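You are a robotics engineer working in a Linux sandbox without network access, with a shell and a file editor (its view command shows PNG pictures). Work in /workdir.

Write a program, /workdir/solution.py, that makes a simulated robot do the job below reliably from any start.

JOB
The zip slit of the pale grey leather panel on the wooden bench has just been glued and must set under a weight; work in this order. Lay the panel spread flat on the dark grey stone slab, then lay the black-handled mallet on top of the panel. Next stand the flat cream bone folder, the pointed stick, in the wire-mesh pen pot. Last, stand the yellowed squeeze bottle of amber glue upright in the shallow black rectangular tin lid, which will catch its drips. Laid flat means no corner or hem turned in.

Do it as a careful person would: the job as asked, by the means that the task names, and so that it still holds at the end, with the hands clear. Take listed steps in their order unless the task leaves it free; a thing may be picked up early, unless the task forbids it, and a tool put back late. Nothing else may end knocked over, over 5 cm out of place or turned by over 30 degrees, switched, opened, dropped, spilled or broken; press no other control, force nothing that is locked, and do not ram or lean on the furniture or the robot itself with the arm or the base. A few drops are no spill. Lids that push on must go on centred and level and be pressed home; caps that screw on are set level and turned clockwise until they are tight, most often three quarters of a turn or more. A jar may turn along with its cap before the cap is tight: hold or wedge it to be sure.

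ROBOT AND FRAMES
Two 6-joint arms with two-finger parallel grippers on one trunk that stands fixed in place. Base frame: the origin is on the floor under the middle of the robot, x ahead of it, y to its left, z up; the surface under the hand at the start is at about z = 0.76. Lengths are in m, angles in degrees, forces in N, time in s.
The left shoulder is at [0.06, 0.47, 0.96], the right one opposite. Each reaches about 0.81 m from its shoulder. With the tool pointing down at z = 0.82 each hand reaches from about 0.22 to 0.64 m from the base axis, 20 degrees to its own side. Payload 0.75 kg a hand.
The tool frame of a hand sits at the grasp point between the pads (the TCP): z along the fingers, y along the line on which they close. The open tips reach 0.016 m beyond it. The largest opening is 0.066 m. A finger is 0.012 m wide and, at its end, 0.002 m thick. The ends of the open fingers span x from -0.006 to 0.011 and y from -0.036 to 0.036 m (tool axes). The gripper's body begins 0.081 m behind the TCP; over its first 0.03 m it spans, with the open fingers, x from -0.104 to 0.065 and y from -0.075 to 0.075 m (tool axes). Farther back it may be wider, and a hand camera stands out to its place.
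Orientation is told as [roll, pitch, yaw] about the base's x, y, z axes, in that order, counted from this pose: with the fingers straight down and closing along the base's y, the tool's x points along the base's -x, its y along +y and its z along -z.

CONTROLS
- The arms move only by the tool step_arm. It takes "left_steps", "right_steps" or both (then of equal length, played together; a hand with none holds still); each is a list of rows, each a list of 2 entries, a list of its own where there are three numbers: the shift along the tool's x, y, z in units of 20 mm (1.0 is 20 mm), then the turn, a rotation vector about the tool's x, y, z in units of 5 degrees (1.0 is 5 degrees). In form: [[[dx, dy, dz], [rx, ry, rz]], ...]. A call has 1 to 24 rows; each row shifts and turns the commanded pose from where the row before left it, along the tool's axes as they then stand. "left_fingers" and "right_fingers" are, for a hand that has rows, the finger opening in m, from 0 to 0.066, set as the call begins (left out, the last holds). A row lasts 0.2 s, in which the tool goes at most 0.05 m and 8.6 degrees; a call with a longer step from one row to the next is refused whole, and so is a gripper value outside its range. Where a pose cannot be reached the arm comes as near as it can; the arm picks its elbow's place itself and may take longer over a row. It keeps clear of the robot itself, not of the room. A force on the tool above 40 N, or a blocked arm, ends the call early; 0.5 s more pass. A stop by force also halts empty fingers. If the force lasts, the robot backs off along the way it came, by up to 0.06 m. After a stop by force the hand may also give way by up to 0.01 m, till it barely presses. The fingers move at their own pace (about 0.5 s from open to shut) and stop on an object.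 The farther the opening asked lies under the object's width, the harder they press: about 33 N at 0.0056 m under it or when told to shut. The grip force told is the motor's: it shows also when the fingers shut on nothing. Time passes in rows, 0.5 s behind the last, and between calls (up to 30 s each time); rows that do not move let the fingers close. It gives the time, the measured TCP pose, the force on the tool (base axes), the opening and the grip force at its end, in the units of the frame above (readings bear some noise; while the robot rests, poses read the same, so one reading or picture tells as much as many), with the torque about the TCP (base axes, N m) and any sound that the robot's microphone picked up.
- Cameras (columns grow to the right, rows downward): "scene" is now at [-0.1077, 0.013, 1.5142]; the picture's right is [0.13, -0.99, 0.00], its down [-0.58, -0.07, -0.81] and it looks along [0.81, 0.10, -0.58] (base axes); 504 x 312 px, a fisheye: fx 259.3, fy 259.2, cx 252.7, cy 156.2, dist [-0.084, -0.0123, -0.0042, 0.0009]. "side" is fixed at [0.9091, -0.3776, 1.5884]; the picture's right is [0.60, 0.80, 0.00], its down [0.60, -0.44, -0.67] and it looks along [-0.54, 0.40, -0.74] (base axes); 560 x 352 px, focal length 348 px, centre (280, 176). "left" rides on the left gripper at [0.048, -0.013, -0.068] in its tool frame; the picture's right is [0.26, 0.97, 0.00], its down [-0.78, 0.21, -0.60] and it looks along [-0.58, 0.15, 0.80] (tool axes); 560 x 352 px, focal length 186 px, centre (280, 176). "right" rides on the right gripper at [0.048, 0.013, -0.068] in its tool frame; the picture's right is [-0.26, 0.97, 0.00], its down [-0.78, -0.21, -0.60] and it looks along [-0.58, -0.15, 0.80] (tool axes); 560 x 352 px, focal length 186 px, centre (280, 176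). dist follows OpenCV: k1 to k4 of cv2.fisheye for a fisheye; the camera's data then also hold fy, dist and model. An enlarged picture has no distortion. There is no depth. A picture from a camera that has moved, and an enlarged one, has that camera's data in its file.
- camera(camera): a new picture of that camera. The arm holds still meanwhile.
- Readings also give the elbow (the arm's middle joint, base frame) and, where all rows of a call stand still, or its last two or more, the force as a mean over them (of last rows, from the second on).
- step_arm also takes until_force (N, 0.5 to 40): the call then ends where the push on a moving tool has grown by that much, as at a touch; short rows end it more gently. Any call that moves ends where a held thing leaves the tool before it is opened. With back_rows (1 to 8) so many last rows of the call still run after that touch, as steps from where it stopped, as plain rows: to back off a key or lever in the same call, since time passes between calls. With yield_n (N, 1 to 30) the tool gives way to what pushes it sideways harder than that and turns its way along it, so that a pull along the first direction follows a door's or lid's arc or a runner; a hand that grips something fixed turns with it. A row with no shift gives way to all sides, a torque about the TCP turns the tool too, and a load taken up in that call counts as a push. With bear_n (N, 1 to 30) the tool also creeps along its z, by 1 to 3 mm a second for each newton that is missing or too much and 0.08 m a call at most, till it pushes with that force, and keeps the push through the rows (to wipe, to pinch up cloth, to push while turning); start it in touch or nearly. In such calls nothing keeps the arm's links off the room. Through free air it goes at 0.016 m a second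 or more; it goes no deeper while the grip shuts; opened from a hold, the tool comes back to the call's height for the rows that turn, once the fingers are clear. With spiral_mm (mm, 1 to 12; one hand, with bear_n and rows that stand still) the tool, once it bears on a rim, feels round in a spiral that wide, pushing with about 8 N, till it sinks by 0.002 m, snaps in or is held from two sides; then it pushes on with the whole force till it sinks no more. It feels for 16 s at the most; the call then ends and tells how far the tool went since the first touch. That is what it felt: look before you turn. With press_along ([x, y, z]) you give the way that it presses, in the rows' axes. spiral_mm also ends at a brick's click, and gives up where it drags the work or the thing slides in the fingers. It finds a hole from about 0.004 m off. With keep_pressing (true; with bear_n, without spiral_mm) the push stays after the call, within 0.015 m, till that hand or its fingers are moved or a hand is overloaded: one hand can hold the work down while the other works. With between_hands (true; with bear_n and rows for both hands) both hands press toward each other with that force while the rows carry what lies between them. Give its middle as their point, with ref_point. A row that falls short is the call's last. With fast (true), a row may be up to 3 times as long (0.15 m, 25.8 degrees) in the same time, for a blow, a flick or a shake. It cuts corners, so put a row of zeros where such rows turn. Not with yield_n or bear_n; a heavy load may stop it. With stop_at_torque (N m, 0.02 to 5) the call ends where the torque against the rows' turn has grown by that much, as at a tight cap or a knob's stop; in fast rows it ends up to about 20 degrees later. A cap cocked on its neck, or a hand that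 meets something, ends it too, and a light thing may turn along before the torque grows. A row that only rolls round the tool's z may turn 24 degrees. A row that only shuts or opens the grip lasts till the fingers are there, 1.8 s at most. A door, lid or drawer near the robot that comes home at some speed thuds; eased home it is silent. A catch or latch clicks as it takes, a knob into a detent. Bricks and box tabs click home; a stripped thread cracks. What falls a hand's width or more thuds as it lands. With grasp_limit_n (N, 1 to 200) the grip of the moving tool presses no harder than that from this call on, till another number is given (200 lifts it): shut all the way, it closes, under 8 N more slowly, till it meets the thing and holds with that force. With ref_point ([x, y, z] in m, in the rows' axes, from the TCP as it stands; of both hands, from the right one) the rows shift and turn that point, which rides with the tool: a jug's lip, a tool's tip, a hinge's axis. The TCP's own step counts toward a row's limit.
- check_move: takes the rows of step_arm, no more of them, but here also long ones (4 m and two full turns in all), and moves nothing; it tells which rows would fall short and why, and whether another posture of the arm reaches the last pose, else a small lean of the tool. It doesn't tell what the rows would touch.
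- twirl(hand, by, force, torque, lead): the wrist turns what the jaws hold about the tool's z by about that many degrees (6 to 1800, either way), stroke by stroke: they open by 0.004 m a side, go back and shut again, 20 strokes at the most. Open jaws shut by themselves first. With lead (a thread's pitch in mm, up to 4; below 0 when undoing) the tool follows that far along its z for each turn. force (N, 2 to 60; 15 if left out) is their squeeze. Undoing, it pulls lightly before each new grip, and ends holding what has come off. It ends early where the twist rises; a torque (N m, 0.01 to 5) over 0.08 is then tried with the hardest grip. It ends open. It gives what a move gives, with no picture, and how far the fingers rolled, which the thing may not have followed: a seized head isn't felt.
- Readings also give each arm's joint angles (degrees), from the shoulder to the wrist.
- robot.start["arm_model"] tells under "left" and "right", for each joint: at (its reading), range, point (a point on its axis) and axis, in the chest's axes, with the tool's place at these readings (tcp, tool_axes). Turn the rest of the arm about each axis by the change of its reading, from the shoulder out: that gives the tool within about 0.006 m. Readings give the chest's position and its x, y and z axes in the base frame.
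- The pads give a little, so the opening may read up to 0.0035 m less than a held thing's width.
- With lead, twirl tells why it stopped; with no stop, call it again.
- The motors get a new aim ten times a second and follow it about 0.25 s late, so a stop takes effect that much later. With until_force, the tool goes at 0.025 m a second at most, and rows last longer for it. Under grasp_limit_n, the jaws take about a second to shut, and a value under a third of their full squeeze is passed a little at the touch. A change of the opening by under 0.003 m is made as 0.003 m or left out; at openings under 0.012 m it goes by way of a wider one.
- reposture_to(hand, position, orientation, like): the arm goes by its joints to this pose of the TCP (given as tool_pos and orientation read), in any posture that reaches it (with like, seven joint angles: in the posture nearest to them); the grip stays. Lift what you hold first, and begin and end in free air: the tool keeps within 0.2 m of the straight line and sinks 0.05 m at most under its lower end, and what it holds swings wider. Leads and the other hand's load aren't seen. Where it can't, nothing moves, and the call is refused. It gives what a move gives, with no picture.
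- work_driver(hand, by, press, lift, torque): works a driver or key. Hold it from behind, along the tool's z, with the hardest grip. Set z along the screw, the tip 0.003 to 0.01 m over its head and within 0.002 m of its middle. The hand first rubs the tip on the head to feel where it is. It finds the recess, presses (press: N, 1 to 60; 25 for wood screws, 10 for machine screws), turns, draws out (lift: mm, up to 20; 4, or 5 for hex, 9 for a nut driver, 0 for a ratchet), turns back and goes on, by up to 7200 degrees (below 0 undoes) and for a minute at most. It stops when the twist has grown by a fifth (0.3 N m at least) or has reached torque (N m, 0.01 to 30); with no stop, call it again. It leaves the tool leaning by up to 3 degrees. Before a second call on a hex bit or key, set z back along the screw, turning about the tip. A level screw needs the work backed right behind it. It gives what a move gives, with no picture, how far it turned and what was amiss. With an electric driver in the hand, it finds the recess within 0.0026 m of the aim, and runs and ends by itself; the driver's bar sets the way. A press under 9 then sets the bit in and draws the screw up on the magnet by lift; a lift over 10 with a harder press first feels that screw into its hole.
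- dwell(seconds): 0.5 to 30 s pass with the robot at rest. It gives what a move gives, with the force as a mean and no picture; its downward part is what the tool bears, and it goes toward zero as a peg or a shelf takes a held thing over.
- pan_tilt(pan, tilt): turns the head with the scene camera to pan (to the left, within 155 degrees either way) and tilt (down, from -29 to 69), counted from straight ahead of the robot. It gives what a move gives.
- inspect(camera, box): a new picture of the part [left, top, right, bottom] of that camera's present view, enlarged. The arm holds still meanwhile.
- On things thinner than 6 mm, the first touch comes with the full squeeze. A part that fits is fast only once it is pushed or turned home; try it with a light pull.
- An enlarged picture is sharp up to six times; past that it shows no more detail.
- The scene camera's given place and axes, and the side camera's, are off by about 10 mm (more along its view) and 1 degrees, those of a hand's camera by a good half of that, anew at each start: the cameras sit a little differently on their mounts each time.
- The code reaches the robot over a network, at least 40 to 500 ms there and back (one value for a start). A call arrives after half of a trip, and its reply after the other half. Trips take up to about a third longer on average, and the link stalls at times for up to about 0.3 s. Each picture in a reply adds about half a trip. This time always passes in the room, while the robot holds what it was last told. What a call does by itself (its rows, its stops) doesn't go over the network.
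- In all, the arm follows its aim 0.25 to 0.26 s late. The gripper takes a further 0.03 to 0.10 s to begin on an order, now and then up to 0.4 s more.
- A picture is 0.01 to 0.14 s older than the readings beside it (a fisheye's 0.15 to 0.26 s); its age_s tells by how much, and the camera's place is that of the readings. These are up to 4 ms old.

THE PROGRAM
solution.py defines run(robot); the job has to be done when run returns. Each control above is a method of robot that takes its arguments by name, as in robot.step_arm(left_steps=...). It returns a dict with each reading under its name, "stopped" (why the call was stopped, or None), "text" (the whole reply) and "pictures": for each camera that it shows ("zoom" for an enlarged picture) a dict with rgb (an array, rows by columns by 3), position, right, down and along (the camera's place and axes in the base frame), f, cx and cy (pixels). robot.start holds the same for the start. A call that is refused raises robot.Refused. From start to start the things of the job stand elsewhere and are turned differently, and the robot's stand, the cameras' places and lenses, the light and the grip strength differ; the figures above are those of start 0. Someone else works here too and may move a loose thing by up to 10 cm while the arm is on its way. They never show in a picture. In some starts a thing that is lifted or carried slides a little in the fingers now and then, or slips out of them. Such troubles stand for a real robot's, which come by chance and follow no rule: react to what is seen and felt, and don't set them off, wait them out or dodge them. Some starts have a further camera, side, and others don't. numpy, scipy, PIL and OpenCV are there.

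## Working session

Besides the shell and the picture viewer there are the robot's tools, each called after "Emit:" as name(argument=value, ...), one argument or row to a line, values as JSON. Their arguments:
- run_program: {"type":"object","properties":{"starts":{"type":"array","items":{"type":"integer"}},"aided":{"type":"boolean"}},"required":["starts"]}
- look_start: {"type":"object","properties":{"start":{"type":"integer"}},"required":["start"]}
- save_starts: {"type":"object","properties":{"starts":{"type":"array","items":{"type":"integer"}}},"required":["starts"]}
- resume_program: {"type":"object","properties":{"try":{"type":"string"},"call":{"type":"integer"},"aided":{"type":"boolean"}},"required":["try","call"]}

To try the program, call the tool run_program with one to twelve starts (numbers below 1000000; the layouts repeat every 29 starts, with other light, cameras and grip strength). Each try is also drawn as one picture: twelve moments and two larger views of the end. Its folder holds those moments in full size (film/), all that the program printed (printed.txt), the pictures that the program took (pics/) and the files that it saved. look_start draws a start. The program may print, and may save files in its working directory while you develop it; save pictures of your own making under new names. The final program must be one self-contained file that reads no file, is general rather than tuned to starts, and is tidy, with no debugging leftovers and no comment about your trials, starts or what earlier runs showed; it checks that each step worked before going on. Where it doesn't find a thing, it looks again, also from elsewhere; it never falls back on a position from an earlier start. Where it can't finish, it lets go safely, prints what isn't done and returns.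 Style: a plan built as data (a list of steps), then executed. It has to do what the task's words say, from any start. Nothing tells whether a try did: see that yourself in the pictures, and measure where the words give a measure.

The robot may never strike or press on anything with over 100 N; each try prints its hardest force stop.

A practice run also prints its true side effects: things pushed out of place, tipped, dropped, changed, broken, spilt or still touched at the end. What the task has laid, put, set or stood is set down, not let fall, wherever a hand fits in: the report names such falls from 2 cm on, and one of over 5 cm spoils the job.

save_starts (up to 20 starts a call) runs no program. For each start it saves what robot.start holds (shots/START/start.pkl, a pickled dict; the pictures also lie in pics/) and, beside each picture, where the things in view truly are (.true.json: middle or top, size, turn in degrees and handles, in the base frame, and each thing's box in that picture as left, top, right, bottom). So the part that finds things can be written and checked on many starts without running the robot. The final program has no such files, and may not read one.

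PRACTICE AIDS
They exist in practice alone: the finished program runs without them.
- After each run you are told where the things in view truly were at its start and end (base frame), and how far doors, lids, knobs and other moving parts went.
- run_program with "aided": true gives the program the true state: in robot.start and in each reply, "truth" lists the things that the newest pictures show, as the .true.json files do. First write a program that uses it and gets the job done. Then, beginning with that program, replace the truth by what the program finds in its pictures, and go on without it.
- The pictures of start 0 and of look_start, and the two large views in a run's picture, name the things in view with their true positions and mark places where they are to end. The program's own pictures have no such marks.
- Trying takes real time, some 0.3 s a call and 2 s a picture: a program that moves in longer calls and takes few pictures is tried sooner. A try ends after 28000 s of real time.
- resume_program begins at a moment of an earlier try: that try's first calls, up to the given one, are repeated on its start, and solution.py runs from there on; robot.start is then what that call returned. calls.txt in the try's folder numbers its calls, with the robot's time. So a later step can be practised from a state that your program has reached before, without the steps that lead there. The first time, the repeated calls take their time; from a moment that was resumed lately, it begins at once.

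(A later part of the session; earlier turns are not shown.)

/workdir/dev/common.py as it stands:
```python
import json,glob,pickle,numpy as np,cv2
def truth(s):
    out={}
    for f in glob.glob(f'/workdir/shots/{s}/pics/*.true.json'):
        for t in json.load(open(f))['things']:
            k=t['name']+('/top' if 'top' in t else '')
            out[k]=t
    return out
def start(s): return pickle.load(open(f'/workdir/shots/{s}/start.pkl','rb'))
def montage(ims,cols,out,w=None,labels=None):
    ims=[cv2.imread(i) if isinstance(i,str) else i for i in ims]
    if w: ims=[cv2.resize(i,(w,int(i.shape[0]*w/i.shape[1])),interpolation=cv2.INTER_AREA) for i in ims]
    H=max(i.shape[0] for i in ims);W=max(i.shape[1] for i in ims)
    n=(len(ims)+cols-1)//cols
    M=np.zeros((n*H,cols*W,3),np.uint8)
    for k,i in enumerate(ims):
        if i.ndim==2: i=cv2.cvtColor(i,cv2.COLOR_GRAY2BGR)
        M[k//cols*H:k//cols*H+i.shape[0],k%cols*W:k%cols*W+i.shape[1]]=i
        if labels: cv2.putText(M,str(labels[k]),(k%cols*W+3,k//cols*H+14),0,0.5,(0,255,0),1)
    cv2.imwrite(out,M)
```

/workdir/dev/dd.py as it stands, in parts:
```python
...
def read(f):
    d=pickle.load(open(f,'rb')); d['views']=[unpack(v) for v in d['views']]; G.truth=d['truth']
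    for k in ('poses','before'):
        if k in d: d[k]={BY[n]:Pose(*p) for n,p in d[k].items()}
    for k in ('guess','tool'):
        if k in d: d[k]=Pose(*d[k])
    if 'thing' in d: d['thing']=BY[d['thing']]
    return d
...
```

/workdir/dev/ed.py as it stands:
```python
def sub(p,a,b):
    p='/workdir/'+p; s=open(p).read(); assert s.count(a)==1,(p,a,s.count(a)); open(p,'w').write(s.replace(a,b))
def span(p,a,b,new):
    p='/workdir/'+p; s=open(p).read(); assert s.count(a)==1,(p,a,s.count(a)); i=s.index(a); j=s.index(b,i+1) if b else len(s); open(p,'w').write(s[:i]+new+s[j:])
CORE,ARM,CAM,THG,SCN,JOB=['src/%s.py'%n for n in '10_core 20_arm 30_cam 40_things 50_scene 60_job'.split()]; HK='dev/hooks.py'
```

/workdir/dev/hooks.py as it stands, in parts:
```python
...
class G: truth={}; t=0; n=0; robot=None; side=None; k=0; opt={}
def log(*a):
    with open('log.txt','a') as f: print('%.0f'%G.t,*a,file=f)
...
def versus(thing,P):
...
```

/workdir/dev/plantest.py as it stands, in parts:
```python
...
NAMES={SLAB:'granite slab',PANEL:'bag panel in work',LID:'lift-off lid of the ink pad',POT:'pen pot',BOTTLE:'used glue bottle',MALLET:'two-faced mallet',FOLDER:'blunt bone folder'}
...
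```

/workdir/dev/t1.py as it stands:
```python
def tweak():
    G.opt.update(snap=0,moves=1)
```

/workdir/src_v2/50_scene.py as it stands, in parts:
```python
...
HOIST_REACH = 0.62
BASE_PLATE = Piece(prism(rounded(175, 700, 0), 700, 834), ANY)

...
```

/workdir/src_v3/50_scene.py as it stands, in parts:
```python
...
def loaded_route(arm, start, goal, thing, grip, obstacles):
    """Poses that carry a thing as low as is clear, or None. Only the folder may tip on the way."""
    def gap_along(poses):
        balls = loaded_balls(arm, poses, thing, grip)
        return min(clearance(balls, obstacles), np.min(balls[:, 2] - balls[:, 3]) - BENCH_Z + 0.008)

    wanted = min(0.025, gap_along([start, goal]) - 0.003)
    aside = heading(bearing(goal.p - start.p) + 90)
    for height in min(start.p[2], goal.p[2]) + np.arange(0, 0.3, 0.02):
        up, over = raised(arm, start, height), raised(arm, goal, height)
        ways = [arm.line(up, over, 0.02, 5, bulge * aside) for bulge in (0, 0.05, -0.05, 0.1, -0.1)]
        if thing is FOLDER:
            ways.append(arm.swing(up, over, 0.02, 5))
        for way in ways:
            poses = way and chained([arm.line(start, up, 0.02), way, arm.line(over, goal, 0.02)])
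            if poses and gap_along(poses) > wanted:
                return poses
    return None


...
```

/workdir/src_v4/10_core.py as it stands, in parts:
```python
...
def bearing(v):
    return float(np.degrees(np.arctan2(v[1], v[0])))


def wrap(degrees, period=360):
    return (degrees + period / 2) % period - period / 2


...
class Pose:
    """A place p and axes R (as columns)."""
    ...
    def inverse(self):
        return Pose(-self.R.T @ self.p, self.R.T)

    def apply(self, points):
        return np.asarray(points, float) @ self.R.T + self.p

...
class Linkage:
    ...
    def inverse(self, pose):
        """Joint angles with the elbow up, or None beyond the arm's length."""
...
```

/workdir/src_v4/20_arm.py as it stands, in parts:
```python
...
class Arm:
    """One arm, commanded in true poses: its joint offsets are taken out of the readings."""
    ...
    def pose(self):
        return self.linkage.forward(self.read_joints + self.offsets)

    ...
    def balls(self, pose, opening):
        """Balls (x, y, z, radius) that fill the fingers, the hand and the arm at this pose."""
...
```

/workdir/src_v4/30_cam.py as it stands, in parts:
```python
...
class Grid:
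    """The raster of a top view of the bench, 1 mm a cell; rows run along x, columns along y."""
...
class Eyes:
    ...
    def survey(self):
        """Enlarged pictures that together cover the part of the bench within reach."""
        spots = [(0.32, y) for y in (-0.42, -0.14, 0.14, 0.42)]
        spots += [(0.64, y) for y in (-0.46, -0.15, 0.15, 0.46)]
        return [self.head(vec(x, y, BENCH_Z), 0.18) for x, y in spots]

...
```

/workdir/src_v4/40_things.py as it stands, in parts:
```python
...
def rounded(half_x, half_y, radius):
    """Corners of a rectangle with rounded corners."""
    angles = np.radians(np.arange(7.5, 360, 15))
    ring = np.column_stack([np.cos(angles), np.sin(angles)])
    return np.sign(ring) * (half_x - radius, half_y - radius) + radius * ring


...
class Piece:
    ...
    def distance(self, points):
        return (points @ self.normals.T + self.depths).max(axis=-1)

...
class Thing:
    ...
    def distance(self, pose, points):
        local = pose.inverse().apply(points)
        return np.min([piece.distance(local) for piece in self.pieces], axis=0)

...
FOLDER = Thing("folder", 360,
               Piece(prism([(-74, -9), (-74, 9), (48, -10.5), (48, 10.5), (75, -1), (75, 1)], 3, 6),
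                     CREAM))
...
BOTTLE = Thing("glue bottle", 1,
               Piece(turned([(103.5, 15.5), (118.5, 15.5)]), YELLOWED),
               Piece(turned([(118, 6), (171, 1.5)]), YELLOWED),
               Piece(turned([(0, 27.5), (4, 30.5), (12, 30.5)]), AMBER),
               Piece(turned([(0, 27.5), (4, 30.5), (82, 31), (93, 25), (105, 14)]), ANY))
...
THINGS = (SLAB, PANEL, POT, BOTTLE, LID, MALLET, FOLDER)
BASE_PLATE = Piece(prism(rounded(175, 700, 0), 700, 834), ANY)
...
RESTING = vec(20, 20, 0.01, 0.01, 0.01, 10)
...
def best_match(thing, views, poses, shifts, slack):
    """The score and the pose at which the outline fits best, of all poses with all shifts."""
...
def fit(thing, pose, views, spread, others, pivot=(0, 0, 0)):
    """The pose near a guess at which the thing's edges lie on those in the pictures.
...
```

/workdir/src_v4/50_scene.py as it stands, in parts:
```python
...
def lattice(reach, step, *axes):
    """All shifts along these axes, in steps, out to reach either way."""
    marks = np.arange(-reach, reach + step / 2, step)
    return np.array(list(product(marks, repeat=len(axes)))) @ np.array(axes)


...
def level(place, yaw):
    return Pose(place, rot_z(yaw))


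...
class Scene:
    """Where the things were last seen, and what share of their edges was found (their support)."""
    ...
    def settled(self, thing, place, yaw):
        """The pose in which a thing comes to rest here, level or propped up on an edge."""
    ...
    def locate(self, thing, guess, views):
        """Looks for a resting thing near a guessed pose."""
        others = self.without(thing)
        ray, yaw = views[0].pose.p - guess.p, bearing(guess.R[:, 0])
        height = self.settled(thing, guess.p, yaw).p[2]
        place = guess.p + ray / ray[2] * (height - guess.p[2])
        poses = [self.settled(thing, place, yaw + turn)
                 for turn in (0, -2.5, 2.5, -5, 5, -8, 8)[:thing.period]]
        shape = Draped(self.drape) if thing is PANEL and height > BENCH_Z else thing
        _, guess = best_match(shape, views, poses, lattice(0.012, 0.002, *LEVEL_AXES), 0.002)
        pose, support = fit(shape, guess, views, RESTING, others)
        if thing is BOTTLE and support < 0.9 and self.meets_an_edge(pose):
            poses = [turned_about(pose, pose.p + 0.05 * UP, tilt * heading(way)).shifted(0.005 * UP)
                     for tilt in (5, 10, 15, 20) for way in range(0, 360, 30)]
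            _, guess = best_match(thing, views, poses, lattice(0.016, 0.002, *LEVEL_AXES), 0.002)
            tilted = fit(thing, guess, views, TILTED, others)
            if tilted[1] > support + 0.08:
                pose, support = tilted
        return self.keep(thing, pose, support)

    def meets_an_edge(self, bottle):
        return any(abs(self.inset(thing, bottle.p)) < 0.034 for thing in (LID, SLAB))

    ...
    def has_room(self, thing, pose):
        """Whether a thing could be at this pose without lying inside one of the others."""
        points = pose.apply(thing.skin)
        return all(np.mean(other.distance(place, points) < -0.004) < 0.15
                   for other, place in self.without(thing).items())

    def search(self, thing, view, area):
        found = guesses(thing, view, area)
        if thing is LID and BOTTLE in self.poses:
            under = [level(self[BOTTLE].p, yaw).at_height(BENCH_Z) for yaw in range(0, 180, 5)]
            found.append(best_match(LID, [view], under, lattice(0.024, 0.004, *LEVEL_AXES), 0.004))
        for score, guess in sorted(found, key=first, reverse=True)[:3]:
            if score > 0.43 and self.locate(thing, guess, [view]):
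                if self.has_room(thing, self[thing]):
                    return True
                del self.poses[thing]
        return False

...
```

View /workdir/dev/v.png

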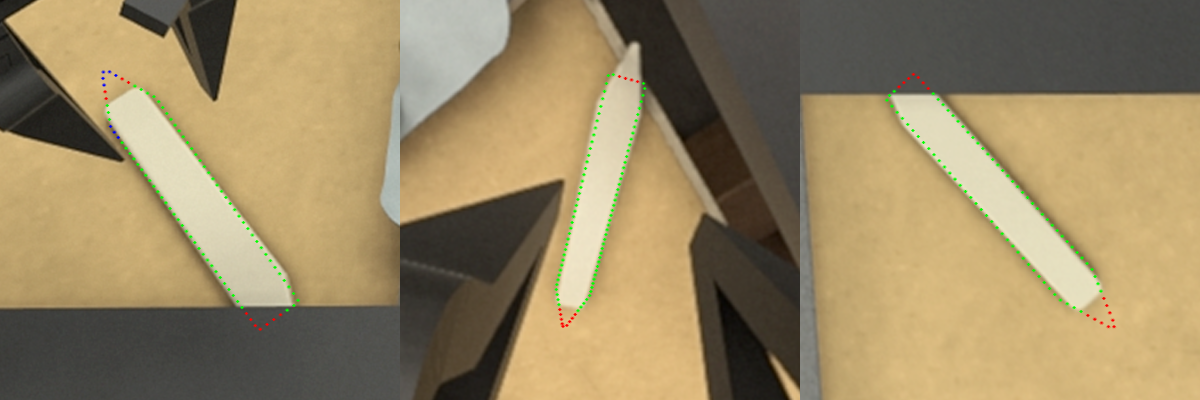

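```bash
cd /workdir && cat > /tmp/x.py <<'EOF'
exec(open('/workdir/dev/dd.py').read())
out=[]
for f in sorted(glob.glob('/workdir/runs/03[569]*/d001_survey.pkl')):
    v=read(f)['views'][0]; g=v.rgb[:,300:1000].mean(axis=2); g=np.median(g,axis=1)[:120]; e=np.argsort(-abs(np.diff(np.log(g+5))))[:4]
    x=0.15+(min(e)+.5)/1000; out.append('%s:%s'%(f.split('start')[1].split('/')[0],sorted((150+e).tolist())))
print(*out, v.pose.p*1000)
class Fake:
    def __init__(s,st): s.start=st
a=Arm(Fake(start(0)),'left')
fs=sorted(glob.glob('/workdir/runs/039_start116/d*folder.pkl'))
for k,p in zip((3,7,11,15),([221.5,279.1,785.5],[228.7,285.7,795.2],[230,282.3,790.3],[222,276.6,777.8])):
    P=Pose(np.array(p)/1000,read(fs[k])['tool'].R); b=a.balls(P,.034); d=BASE_PLATE.distance(b[:,:3])-b[:,3]
    print(k,round(1000*d.min(),1),1000*b[d.argmin()],1000*P.inverse().apply(b[d.argmin(),:3]))
EOF
python /tmp/x.py; grep cal runs/039_start116/log.txt; grep -l "robot's body" runs/03[3-9]*/log.txt; grep -h "FAIL\|RELAY" /tmp/q1[3-6].txt | cut -c1-260; wc -l /tmp/q1[3-6].txt
```

```text
100:[213, 238, 251, 252] 101:[211, 212, 248, 249] 104:[211, 212, 238, 251] 108:[211, 212, 213, 214] 112:[211, 235, 247, 248] 16:[216, 217, 218, 219] 30:[207, 208, 209, 210] 31:[205, 206, 232, 245] 32:[207, 208, 209, 210] 34:[211, 238, 250, 251] 36:[203, 230, 242, 243] 91:[212, 213, 250, 251] 60:[207, 231, 244, 245] 65:[205, 206, 231, 244] 66:[209, 234, 247, 248] 67:[211, 212, 213, 216] 72:[210, 235, 236, 249] 75:[210, 211, 237, 250] 113:[218, 244, 257, 258] 114:[207, 208, 234, 247] 115:[218, 219, 221, 222] 116:[211, 212, 213, 216] 117:[206, 208, 209, 210] 118:[209, 232, 233, 246] 119:[208, 209, 210, 211] 120:[210, 236, 237, 249] 121:[212, 237, 250, 251] 122:[201, 203, 204, 205] 124:[209, 234, 247, 248] 72:[210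, 236, 248, 249] [-119.1    3.3 1487.9]
3 6.3 [194.3 294.9 853.2  13. ] [ 18.  30. -66.]
7 5.0 [192.3 292.6 849.7  12.3] [ 16.   29.3 -56.8]
11 5.9 [193.2 288.7 844.6  12.3] [-16.  -29.3 -56.8]
15 7.0 [195.  292.5 845.6  13. ] [-18. -30. -66.]
52 cal [-7.1  9.4  6.6 -0.  -0.   0.4] [-0.3  0.1 -0.2  1.1  0.   0.2] [ 0.7  0.3 -0.4 -2.5 -0.1 -0.2]
runs/035_start16/log.txt
runs/039_start116/log.txt
17  | r38/23 drag68>61 h6 n18 t38 | slide[-45.  15.] l0/0 RELAY l21/0 h12 n41 t59 4s
6  | r20/0 h6 n19 t20 | l28/0 h3 n20 t28 RELAY l35/0 h17 n50 t45 24s
14  | r41/36 drag70>61 h7 n17 t41 | slide[15. 15.] l0/0 RELAY l35/0 h16 n42 t45 13s
15  | r0/0 h6 n23 t0 | l7/0 h3 n13 t7 RELAY l7/0 h14 n36 t87 31s
  29 /tmp/q13.txt
  29 /tmp/q14.txt
  29 /tmp/q15.txt
  29 /tmp/q16.txt
 116 total
```

```bash
cd /workdir && grep -B1 -A2 "robot's body" runs/035_start16/log.txt | cut -c1-190 | head -12; cat > /tmp/e.py <<'EOF'
exec(open('/workdir/dev/ed.py').read())
sub(THG,"rounded(175, 700, 0)","rounded(182, 700, 0)")
sub(SCN,'''        if thing is BOTTLE and support < 0.9 and self.meets_an_edge(pose):
''','''        if thing is FOLDER and support < 0.95:
            poses = [self.settled(thing, pose.p, bearing(-pose.R[:, 0]))]
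            _, guess = best_match(thing, views, poses, lattice(0.02, 0.002, pose.R[:, 0]), 0.002)
            end_for_end = fit(thing, guess, views, RESTING, others)
            if end_for_end[1] > support + 0.03:
                pose, support = end_for_end
        if thing is BOTTLE and support < 0.9 and self.meets_an_edge(pose):
''')
EOF
python /tmp/e.py; grep -n "def confirm" -A8 src/50_scene.py
```

```text
152    mv 2 l [234.5  61.6 789.6] F[ 1. -5.  6.] w33.8 off [ 1.3 -0.7  1. ] 0.1 e94
153    ! left hand out of reach, approached as far as the arm can: row 2 (row 2: the arm would meet the robot's body; short by 0.003 m and 0.0 degrees)
153    mv 3 l [234.8  62.  786.2] F[ 1. -4.  6.] w34.0 off [-0.  -1.3  5.3] 0.2 e94
155    mv 5 l [234.5  63.4 776.8] F[ 0. -4.  4.] w34.0 off [-1.2 -0.3 -0.2] 0.3 e95
225:    def confirm(self, thing, arm):
226-        """The thing's pose, from a fresh look with the head and a hand."""
227-        pose, fitted = self[thing], self.support[thing] > 0
228-        if fitted and self.locate(thing, pose, self.views_of(thing, pose, arm)) is False:
229-            raise Moved(f"the {thing.name} is no longer where it was")
230-        return self[thing]
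231-
232-    def stays(self, thing, views, share):
233-        """Whether a thing keeps this share of its support where it was last seen, or is hidden."""
```

```bash
cd /workdir && cat > /tmp/e.py <<'EOF'
exec(open('/workdir/dev/ed.py').read())
span(SCN,"        if thing is FOLDER and support < 0.95:","        if thing is BOTTLE and support < 0.9","")
sub(SCN,'''    def search(self, thing, view, area):
''','''    def try_end_for_end(self, view):
        """Turns the folder's pose about if that fits the picture better: its point may be hidden."""
        pose, support = self[FOLDER], self.support[FOLDER]
        self.locate(FOLDER, pose * level([-0.008, 0, 0], 180), [view])
        if self.support[FOLDER] < support:
            self.poses[FOLDER], self.support[FOLDER] = pose, support

    def search(self, thing, view, area):
'''.replace("Turns the folder's pose about if that fits the picture better: its point may be hidden.","Turns the folder's pose about if that fits the picture better."))
sub(SCN,'''                if self.has_room(thing, self[thing]):
''','''                if thing is FOLDER:
                    self.try_end_for_end(view)
                if self.has_room(thing, self[thing]):
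''')
EOF
python /tmp/e.py; ls dev/; cat > dev/resurvey.py <<'EOF'
exec(open('/workdir/dev/dd.py').read())
class E: pass
for f in sorted(sum([glob.glob('/workdir/runs/%s/d001_survey.pkl'%a) for a in sys.argv[1:]],[])):
    d=read(f); e=E(); e.survey=lambda:None; Grid.mosaic=classmethod(lambda c,v:d['views'][0]); s=Scene([],e); s.survey(); out=[]
    for t in THINGS:
        if t not in s.poses: out.append('MISSING '+t.name); continue
        v=versus(t,s[t]); 
        if v and t in (FOLDER,): out.append('%s %.2f %s flip %d'%(t.name,s.support[t],v,abs(wrap(bearing(s[t].R[:,0])-G.truth[NAMES[t]]['yaw']))>90))
        else: out.append('%.2f'%s.support[t])
    print(f.split('/')[3],*out,flush=True)
EOF
export OMP_NUM_THREADS=1; (timeout 500 python dev/plantest.py 'range(29)' > /tmp/p2.txt 2>&1 &); timeout 560 python dev/resurvey.py '03[69]*'; sleep 60; cat /tmp/p2.txt
```

```text
cal
col.py
common.py
dd.py
devlib.py
ed.py
ends.py
exp1.py
exp10.py
exp11.py
exp12.py
exp2.py
exp3.py
exp4.py
exp5.py
exp6.py
exp7.py
exp8.py
exp9.py
false.py
fit1.py
fit2.py
fstat.py
hooks.py
ids.json
lib0.py
lidtest.py
m_a.png
m_b.png
m_c.png
moved.py
ms.py
mstat.py
peek.py
plantest.py
pot.py
prim.py
psup.py
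pt2.py
reg.py
reg2.py
res.py
shape.py
surv.py
t1.py
t2.py
t3.py
t4.py
v.png
vis.py
vis2.py
036_start60 0.98 0.98 0.99 0.86 0.90 0.97 folder 1.00 err [-4.9 -0.6  0.5] 0.3 tilt 0/0 flip 0
036_start65 0.97 0.98 0.98 0.99 0.86 0.97 folder 1.00 err [-3.5 -0.   0.5] -0.6 tilt 0/0 flip 0
036_start66 0.85 0.97 0.99 0.98 0.91 0.96 folder 1.00 err [-0.4 -1.4  0.5] -0.0 tilt 0/0 flip 0
036_start67 0.87 0.99 1.00 0.99 0.93 0.98 folder 1.00 err [2.6 2.7 0.5] 0.4 tilt 0/0 flip 0
036_start72 0.96 0.98 0.99 0.88 0.85 0.96 folder 1.00 err [0.5 1.5 0.5] -0.0 tilt 0/0 flip 0
036_start75 0.99 0.98 0.98 0.99 0.86 0.98 folder 1.00 err [ 4.1 -0.9  0.5] -0.9 tilt 0/0 flip 0
039_start113 1.00 0.98 0.99 0.90 0.99 0.96 folder 1.00 err [9.1 0.1 0.5] 0.5 tilt 0/0 flip 0
039_start114 1.00 0.98 0.99 0.90 0.90 0.94 folder 1.00 err [-0.7 -0.9  0.5] -0.0 tilt 0/0 flip 0
039_start115 0.91 0.99 0.99 0.86 0.91 0.97 folder 1.00 err [11.4 -3.7  0.5] -0.5 tilt 0/0 flip 0
039_start116 1.00 1.00 0.99 0.98 0.80 0.95 folder 1.00 err [0.2 1.5 0.5] -0.2 tilt 0/0 flip 0
039_start117 0.89 0.98 0.99 0.79 0.84 0.95 folder 1.00 err [-3.6  1.   0.5] 0.4 tilt 0/0 flip 0
039_start118 0.98 0.98 0.99 0.86 0.92 0.96 folder 1.00 err [-4.  -0.4  0.5] 0.4 tilt 0/0 flip 0
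039_start119 0.97 0.98 0.99 0.99 0.94 0.91 folder 1.00 err [ 0.2 -1.4  0.5] 0.3 tilt 0/0 flip 0
039_start120 1.00 0.98 0.99 0.99 0.92 0.95 folder 1.00 err [ 0.  -0.3  0.5] 0.7 tilt 0/0 flip 0
039_start121 0.99 0.98 1.00 0.99 0.94 0.94 folder 1.00 err [ 1.4 -2.6  0.5] 0.5 tilt 0/0 flip 0
039_start122 0.85 1.00 1.00 0.99 0.94 0.92 folder 1.00 err [-9.3  2.8  0.5] 0.9 tilt 0/0 flip 0
039_start124 0.88 0.98 0.99 0.98 0.98 0.92 folder 1.00 err [-0.4 -1.1  0.5] 0.0 tilt 0/0 flip 0
039_start72 0.97 0.98 0.98 0.89 0.90 0.97 folder 1.00 err [0.5 1.2 0.5] -0.1 tilt 0/0 flip 0
0 l0/0 | l0/0 | l40/0 drag68>61 h6 n22 t40 | l14/0 h12 n23 t66 | l80/0 h3 n22 t80 4s
1 r0/0 | l0/0 | r31/7 drag65>61 h6 n18 t31 | l28/0 h15 n31 t52 | r72/0 h3 n25 t72 4s
2 r0/0 | r0/0 | r20/0 drag62>61 h6 n25 t20 | l7/0 h14 n34 t73 | r46/0 h3 n17 t46 46s
3 r0/0 | l0/0 | r19/15 drag62>61 h6 n21 t19 | l35/0 h16 n45 t45 | l72/0 h3 n25 t72 4s
4 r0/0 | r0/0 | r33/30 drag68>61 h6 n24 t33 | l14/0 h17 n35 t66 | r46/0 h3 n20 t46 5s
5 r0/0 | r0/0 | r21/7 drag62>61 h6 n20 t21 | l14/0 h12 n25 t66 | l64/0 h3 n16 t64 RELAY r22/0 h3 n21 t22 8s
6 r0/0 | l0/0 | r20/0 h6 n19 t20 | l7/0 h13 n26 t73 | r80/0 h3 n18 t80 4s
7 r0/0 | r0/0 | r40/0 drag68>67 h6 n32 t40 | l35/0 h17 n41 t45 | l72/0 h5 n15 t72 RELAY r46/0 h3 n17 t46 8s
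8 r0/0 | r0/0 | r48/36 drag69>61 h6 n21 t48 | l14/0 h17 n39 t66 | r80/0 h3 n22 t80 3s
9 r0/0 | r0/0 | r31/7 drag64>61 h6 n48 t31 | l35/0 h17 n43 t45 | r46/0 h3 n19 t46 28s
10 r0/0 | l0/0 | r10/0 h6 n19 t10 | l7/0 h16 n35 t73 | l72/0 h3 n13 t72 RELAY r22/0 h3 n15 t22 10s
11 r0/0 | r0/0 | r32/30 drag64>61 h6 n21 t32 | l7/0 h16 n37 t73 | r72/0 h3 n22 t72 6s
12 r0/0 | r0/0 | r40/0 drag65>61 h6 n17 t40 | l14/0 h14 n30 t66 | l72/0 h3 n13 t72 RELAY r22/0 h3 n13 t22 10s
13 r12/0 | l12/0 | r19/15 drag62>61 h6 n17 t19 | l35/0 h17 n41 t45 | l72/0 h3 n13 t72 RELAY r46/0 h3 n17 t46 12s
14 r0/0 | l0/0 | r41/36 drag70>61 h7 n17 t41 | l7/0 h13 n35 t73 | r80/0 h3 n18 t80 3s
15 r0/0 | r0/0 | r0/0 h6 n23 t0 | l0/0 h13 n33 t80 | r56/0 h3 n22 t56 4s
16 r0/0 | r0/0 | r0/0 h6 n32 t0 | l0/0 h13 n27 t80 | r56/0 h3 n24 t56 4s
17 l24/0 | l0/0 | r38/23 drag68>61 h6 n18 t38 | l35/0 h12 n39 t45 | l56/0 h3 n19 t56 RELAY r34/0 h3 n16 t34 8s
18 r0/0 | r0/0 | r20/0 h6 n38 t20 | l21/0 h17 n33 t59 | r72/0 h3 n22 t72 5s
19 r0/0 | r0/0 | r31/7 drag65>61 h6 n29 t31 | l14/0 h15 n30 t66 | r56/0 h3 n18 t56 4s
20 r0/0 | r0/0 | r0/0 h6 n23 t0 | l35/0 h16 n45 t45 | r64/0 h3 n21 t64 5s
21 r0/0 | r0/0 | r41/7 drag70>61 h6 n21 t41 | l14/0 h12 n30 t90 | r56/0 h3 n27 t56 5s
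22 r0/0 | r0/0 | r20/0 h6 n21 t20 | l28/0 h12 n33 t52 | l56/0 h3 n18 t56 RELAY r46/0 h3 n18 t46 9s
23 r0/0 | l0/0 | r37/30 drag67>61 h6 n18 t37 | l14/0 h12 n25 t66 | l72/0 h3 n13 t72 RELAY r22/0 h3 n13 t22 7s
24 r0/0 | l0/0 | r20/0 h6 n20 t20 | l35/0 h17 n42 t45 | l80/0 h3 n23 t80 5s
25 r0/0 | r0/0 | r31/23 drag66>61 h6 n22 t31 | l21/0 h18 n34 t59 | r64/0 h3 n25 t64 5s
26 l12/0 | l0/0 | r30/0 drag66>61 h6 n17 t30 | l21/0 h18 n32 t59 | l56/0 h3 n14 t56 RELAY r56/0 h3 n14 t56 6s
27 l12/0 | l0/0 | r40/0 drag69>61 h6 n19 t40 | l35/0 h16 n46 t45 | l64/0 h3 n16 t64 RELAY r34/0 h3 n13 t34 7s
28 r0/0 | r0/0 | r20/0 h6 n24 t20 | l35/0 h16 n45 t45 | r72/0 h3 n23 t72 3s
```

```bash
cd /workdir && rm -rf src_v4 && cp -r src src_v4 && cat src/*.py dev/hooks.py dev/t1.py > solution.py
```

```text
(no output)
```

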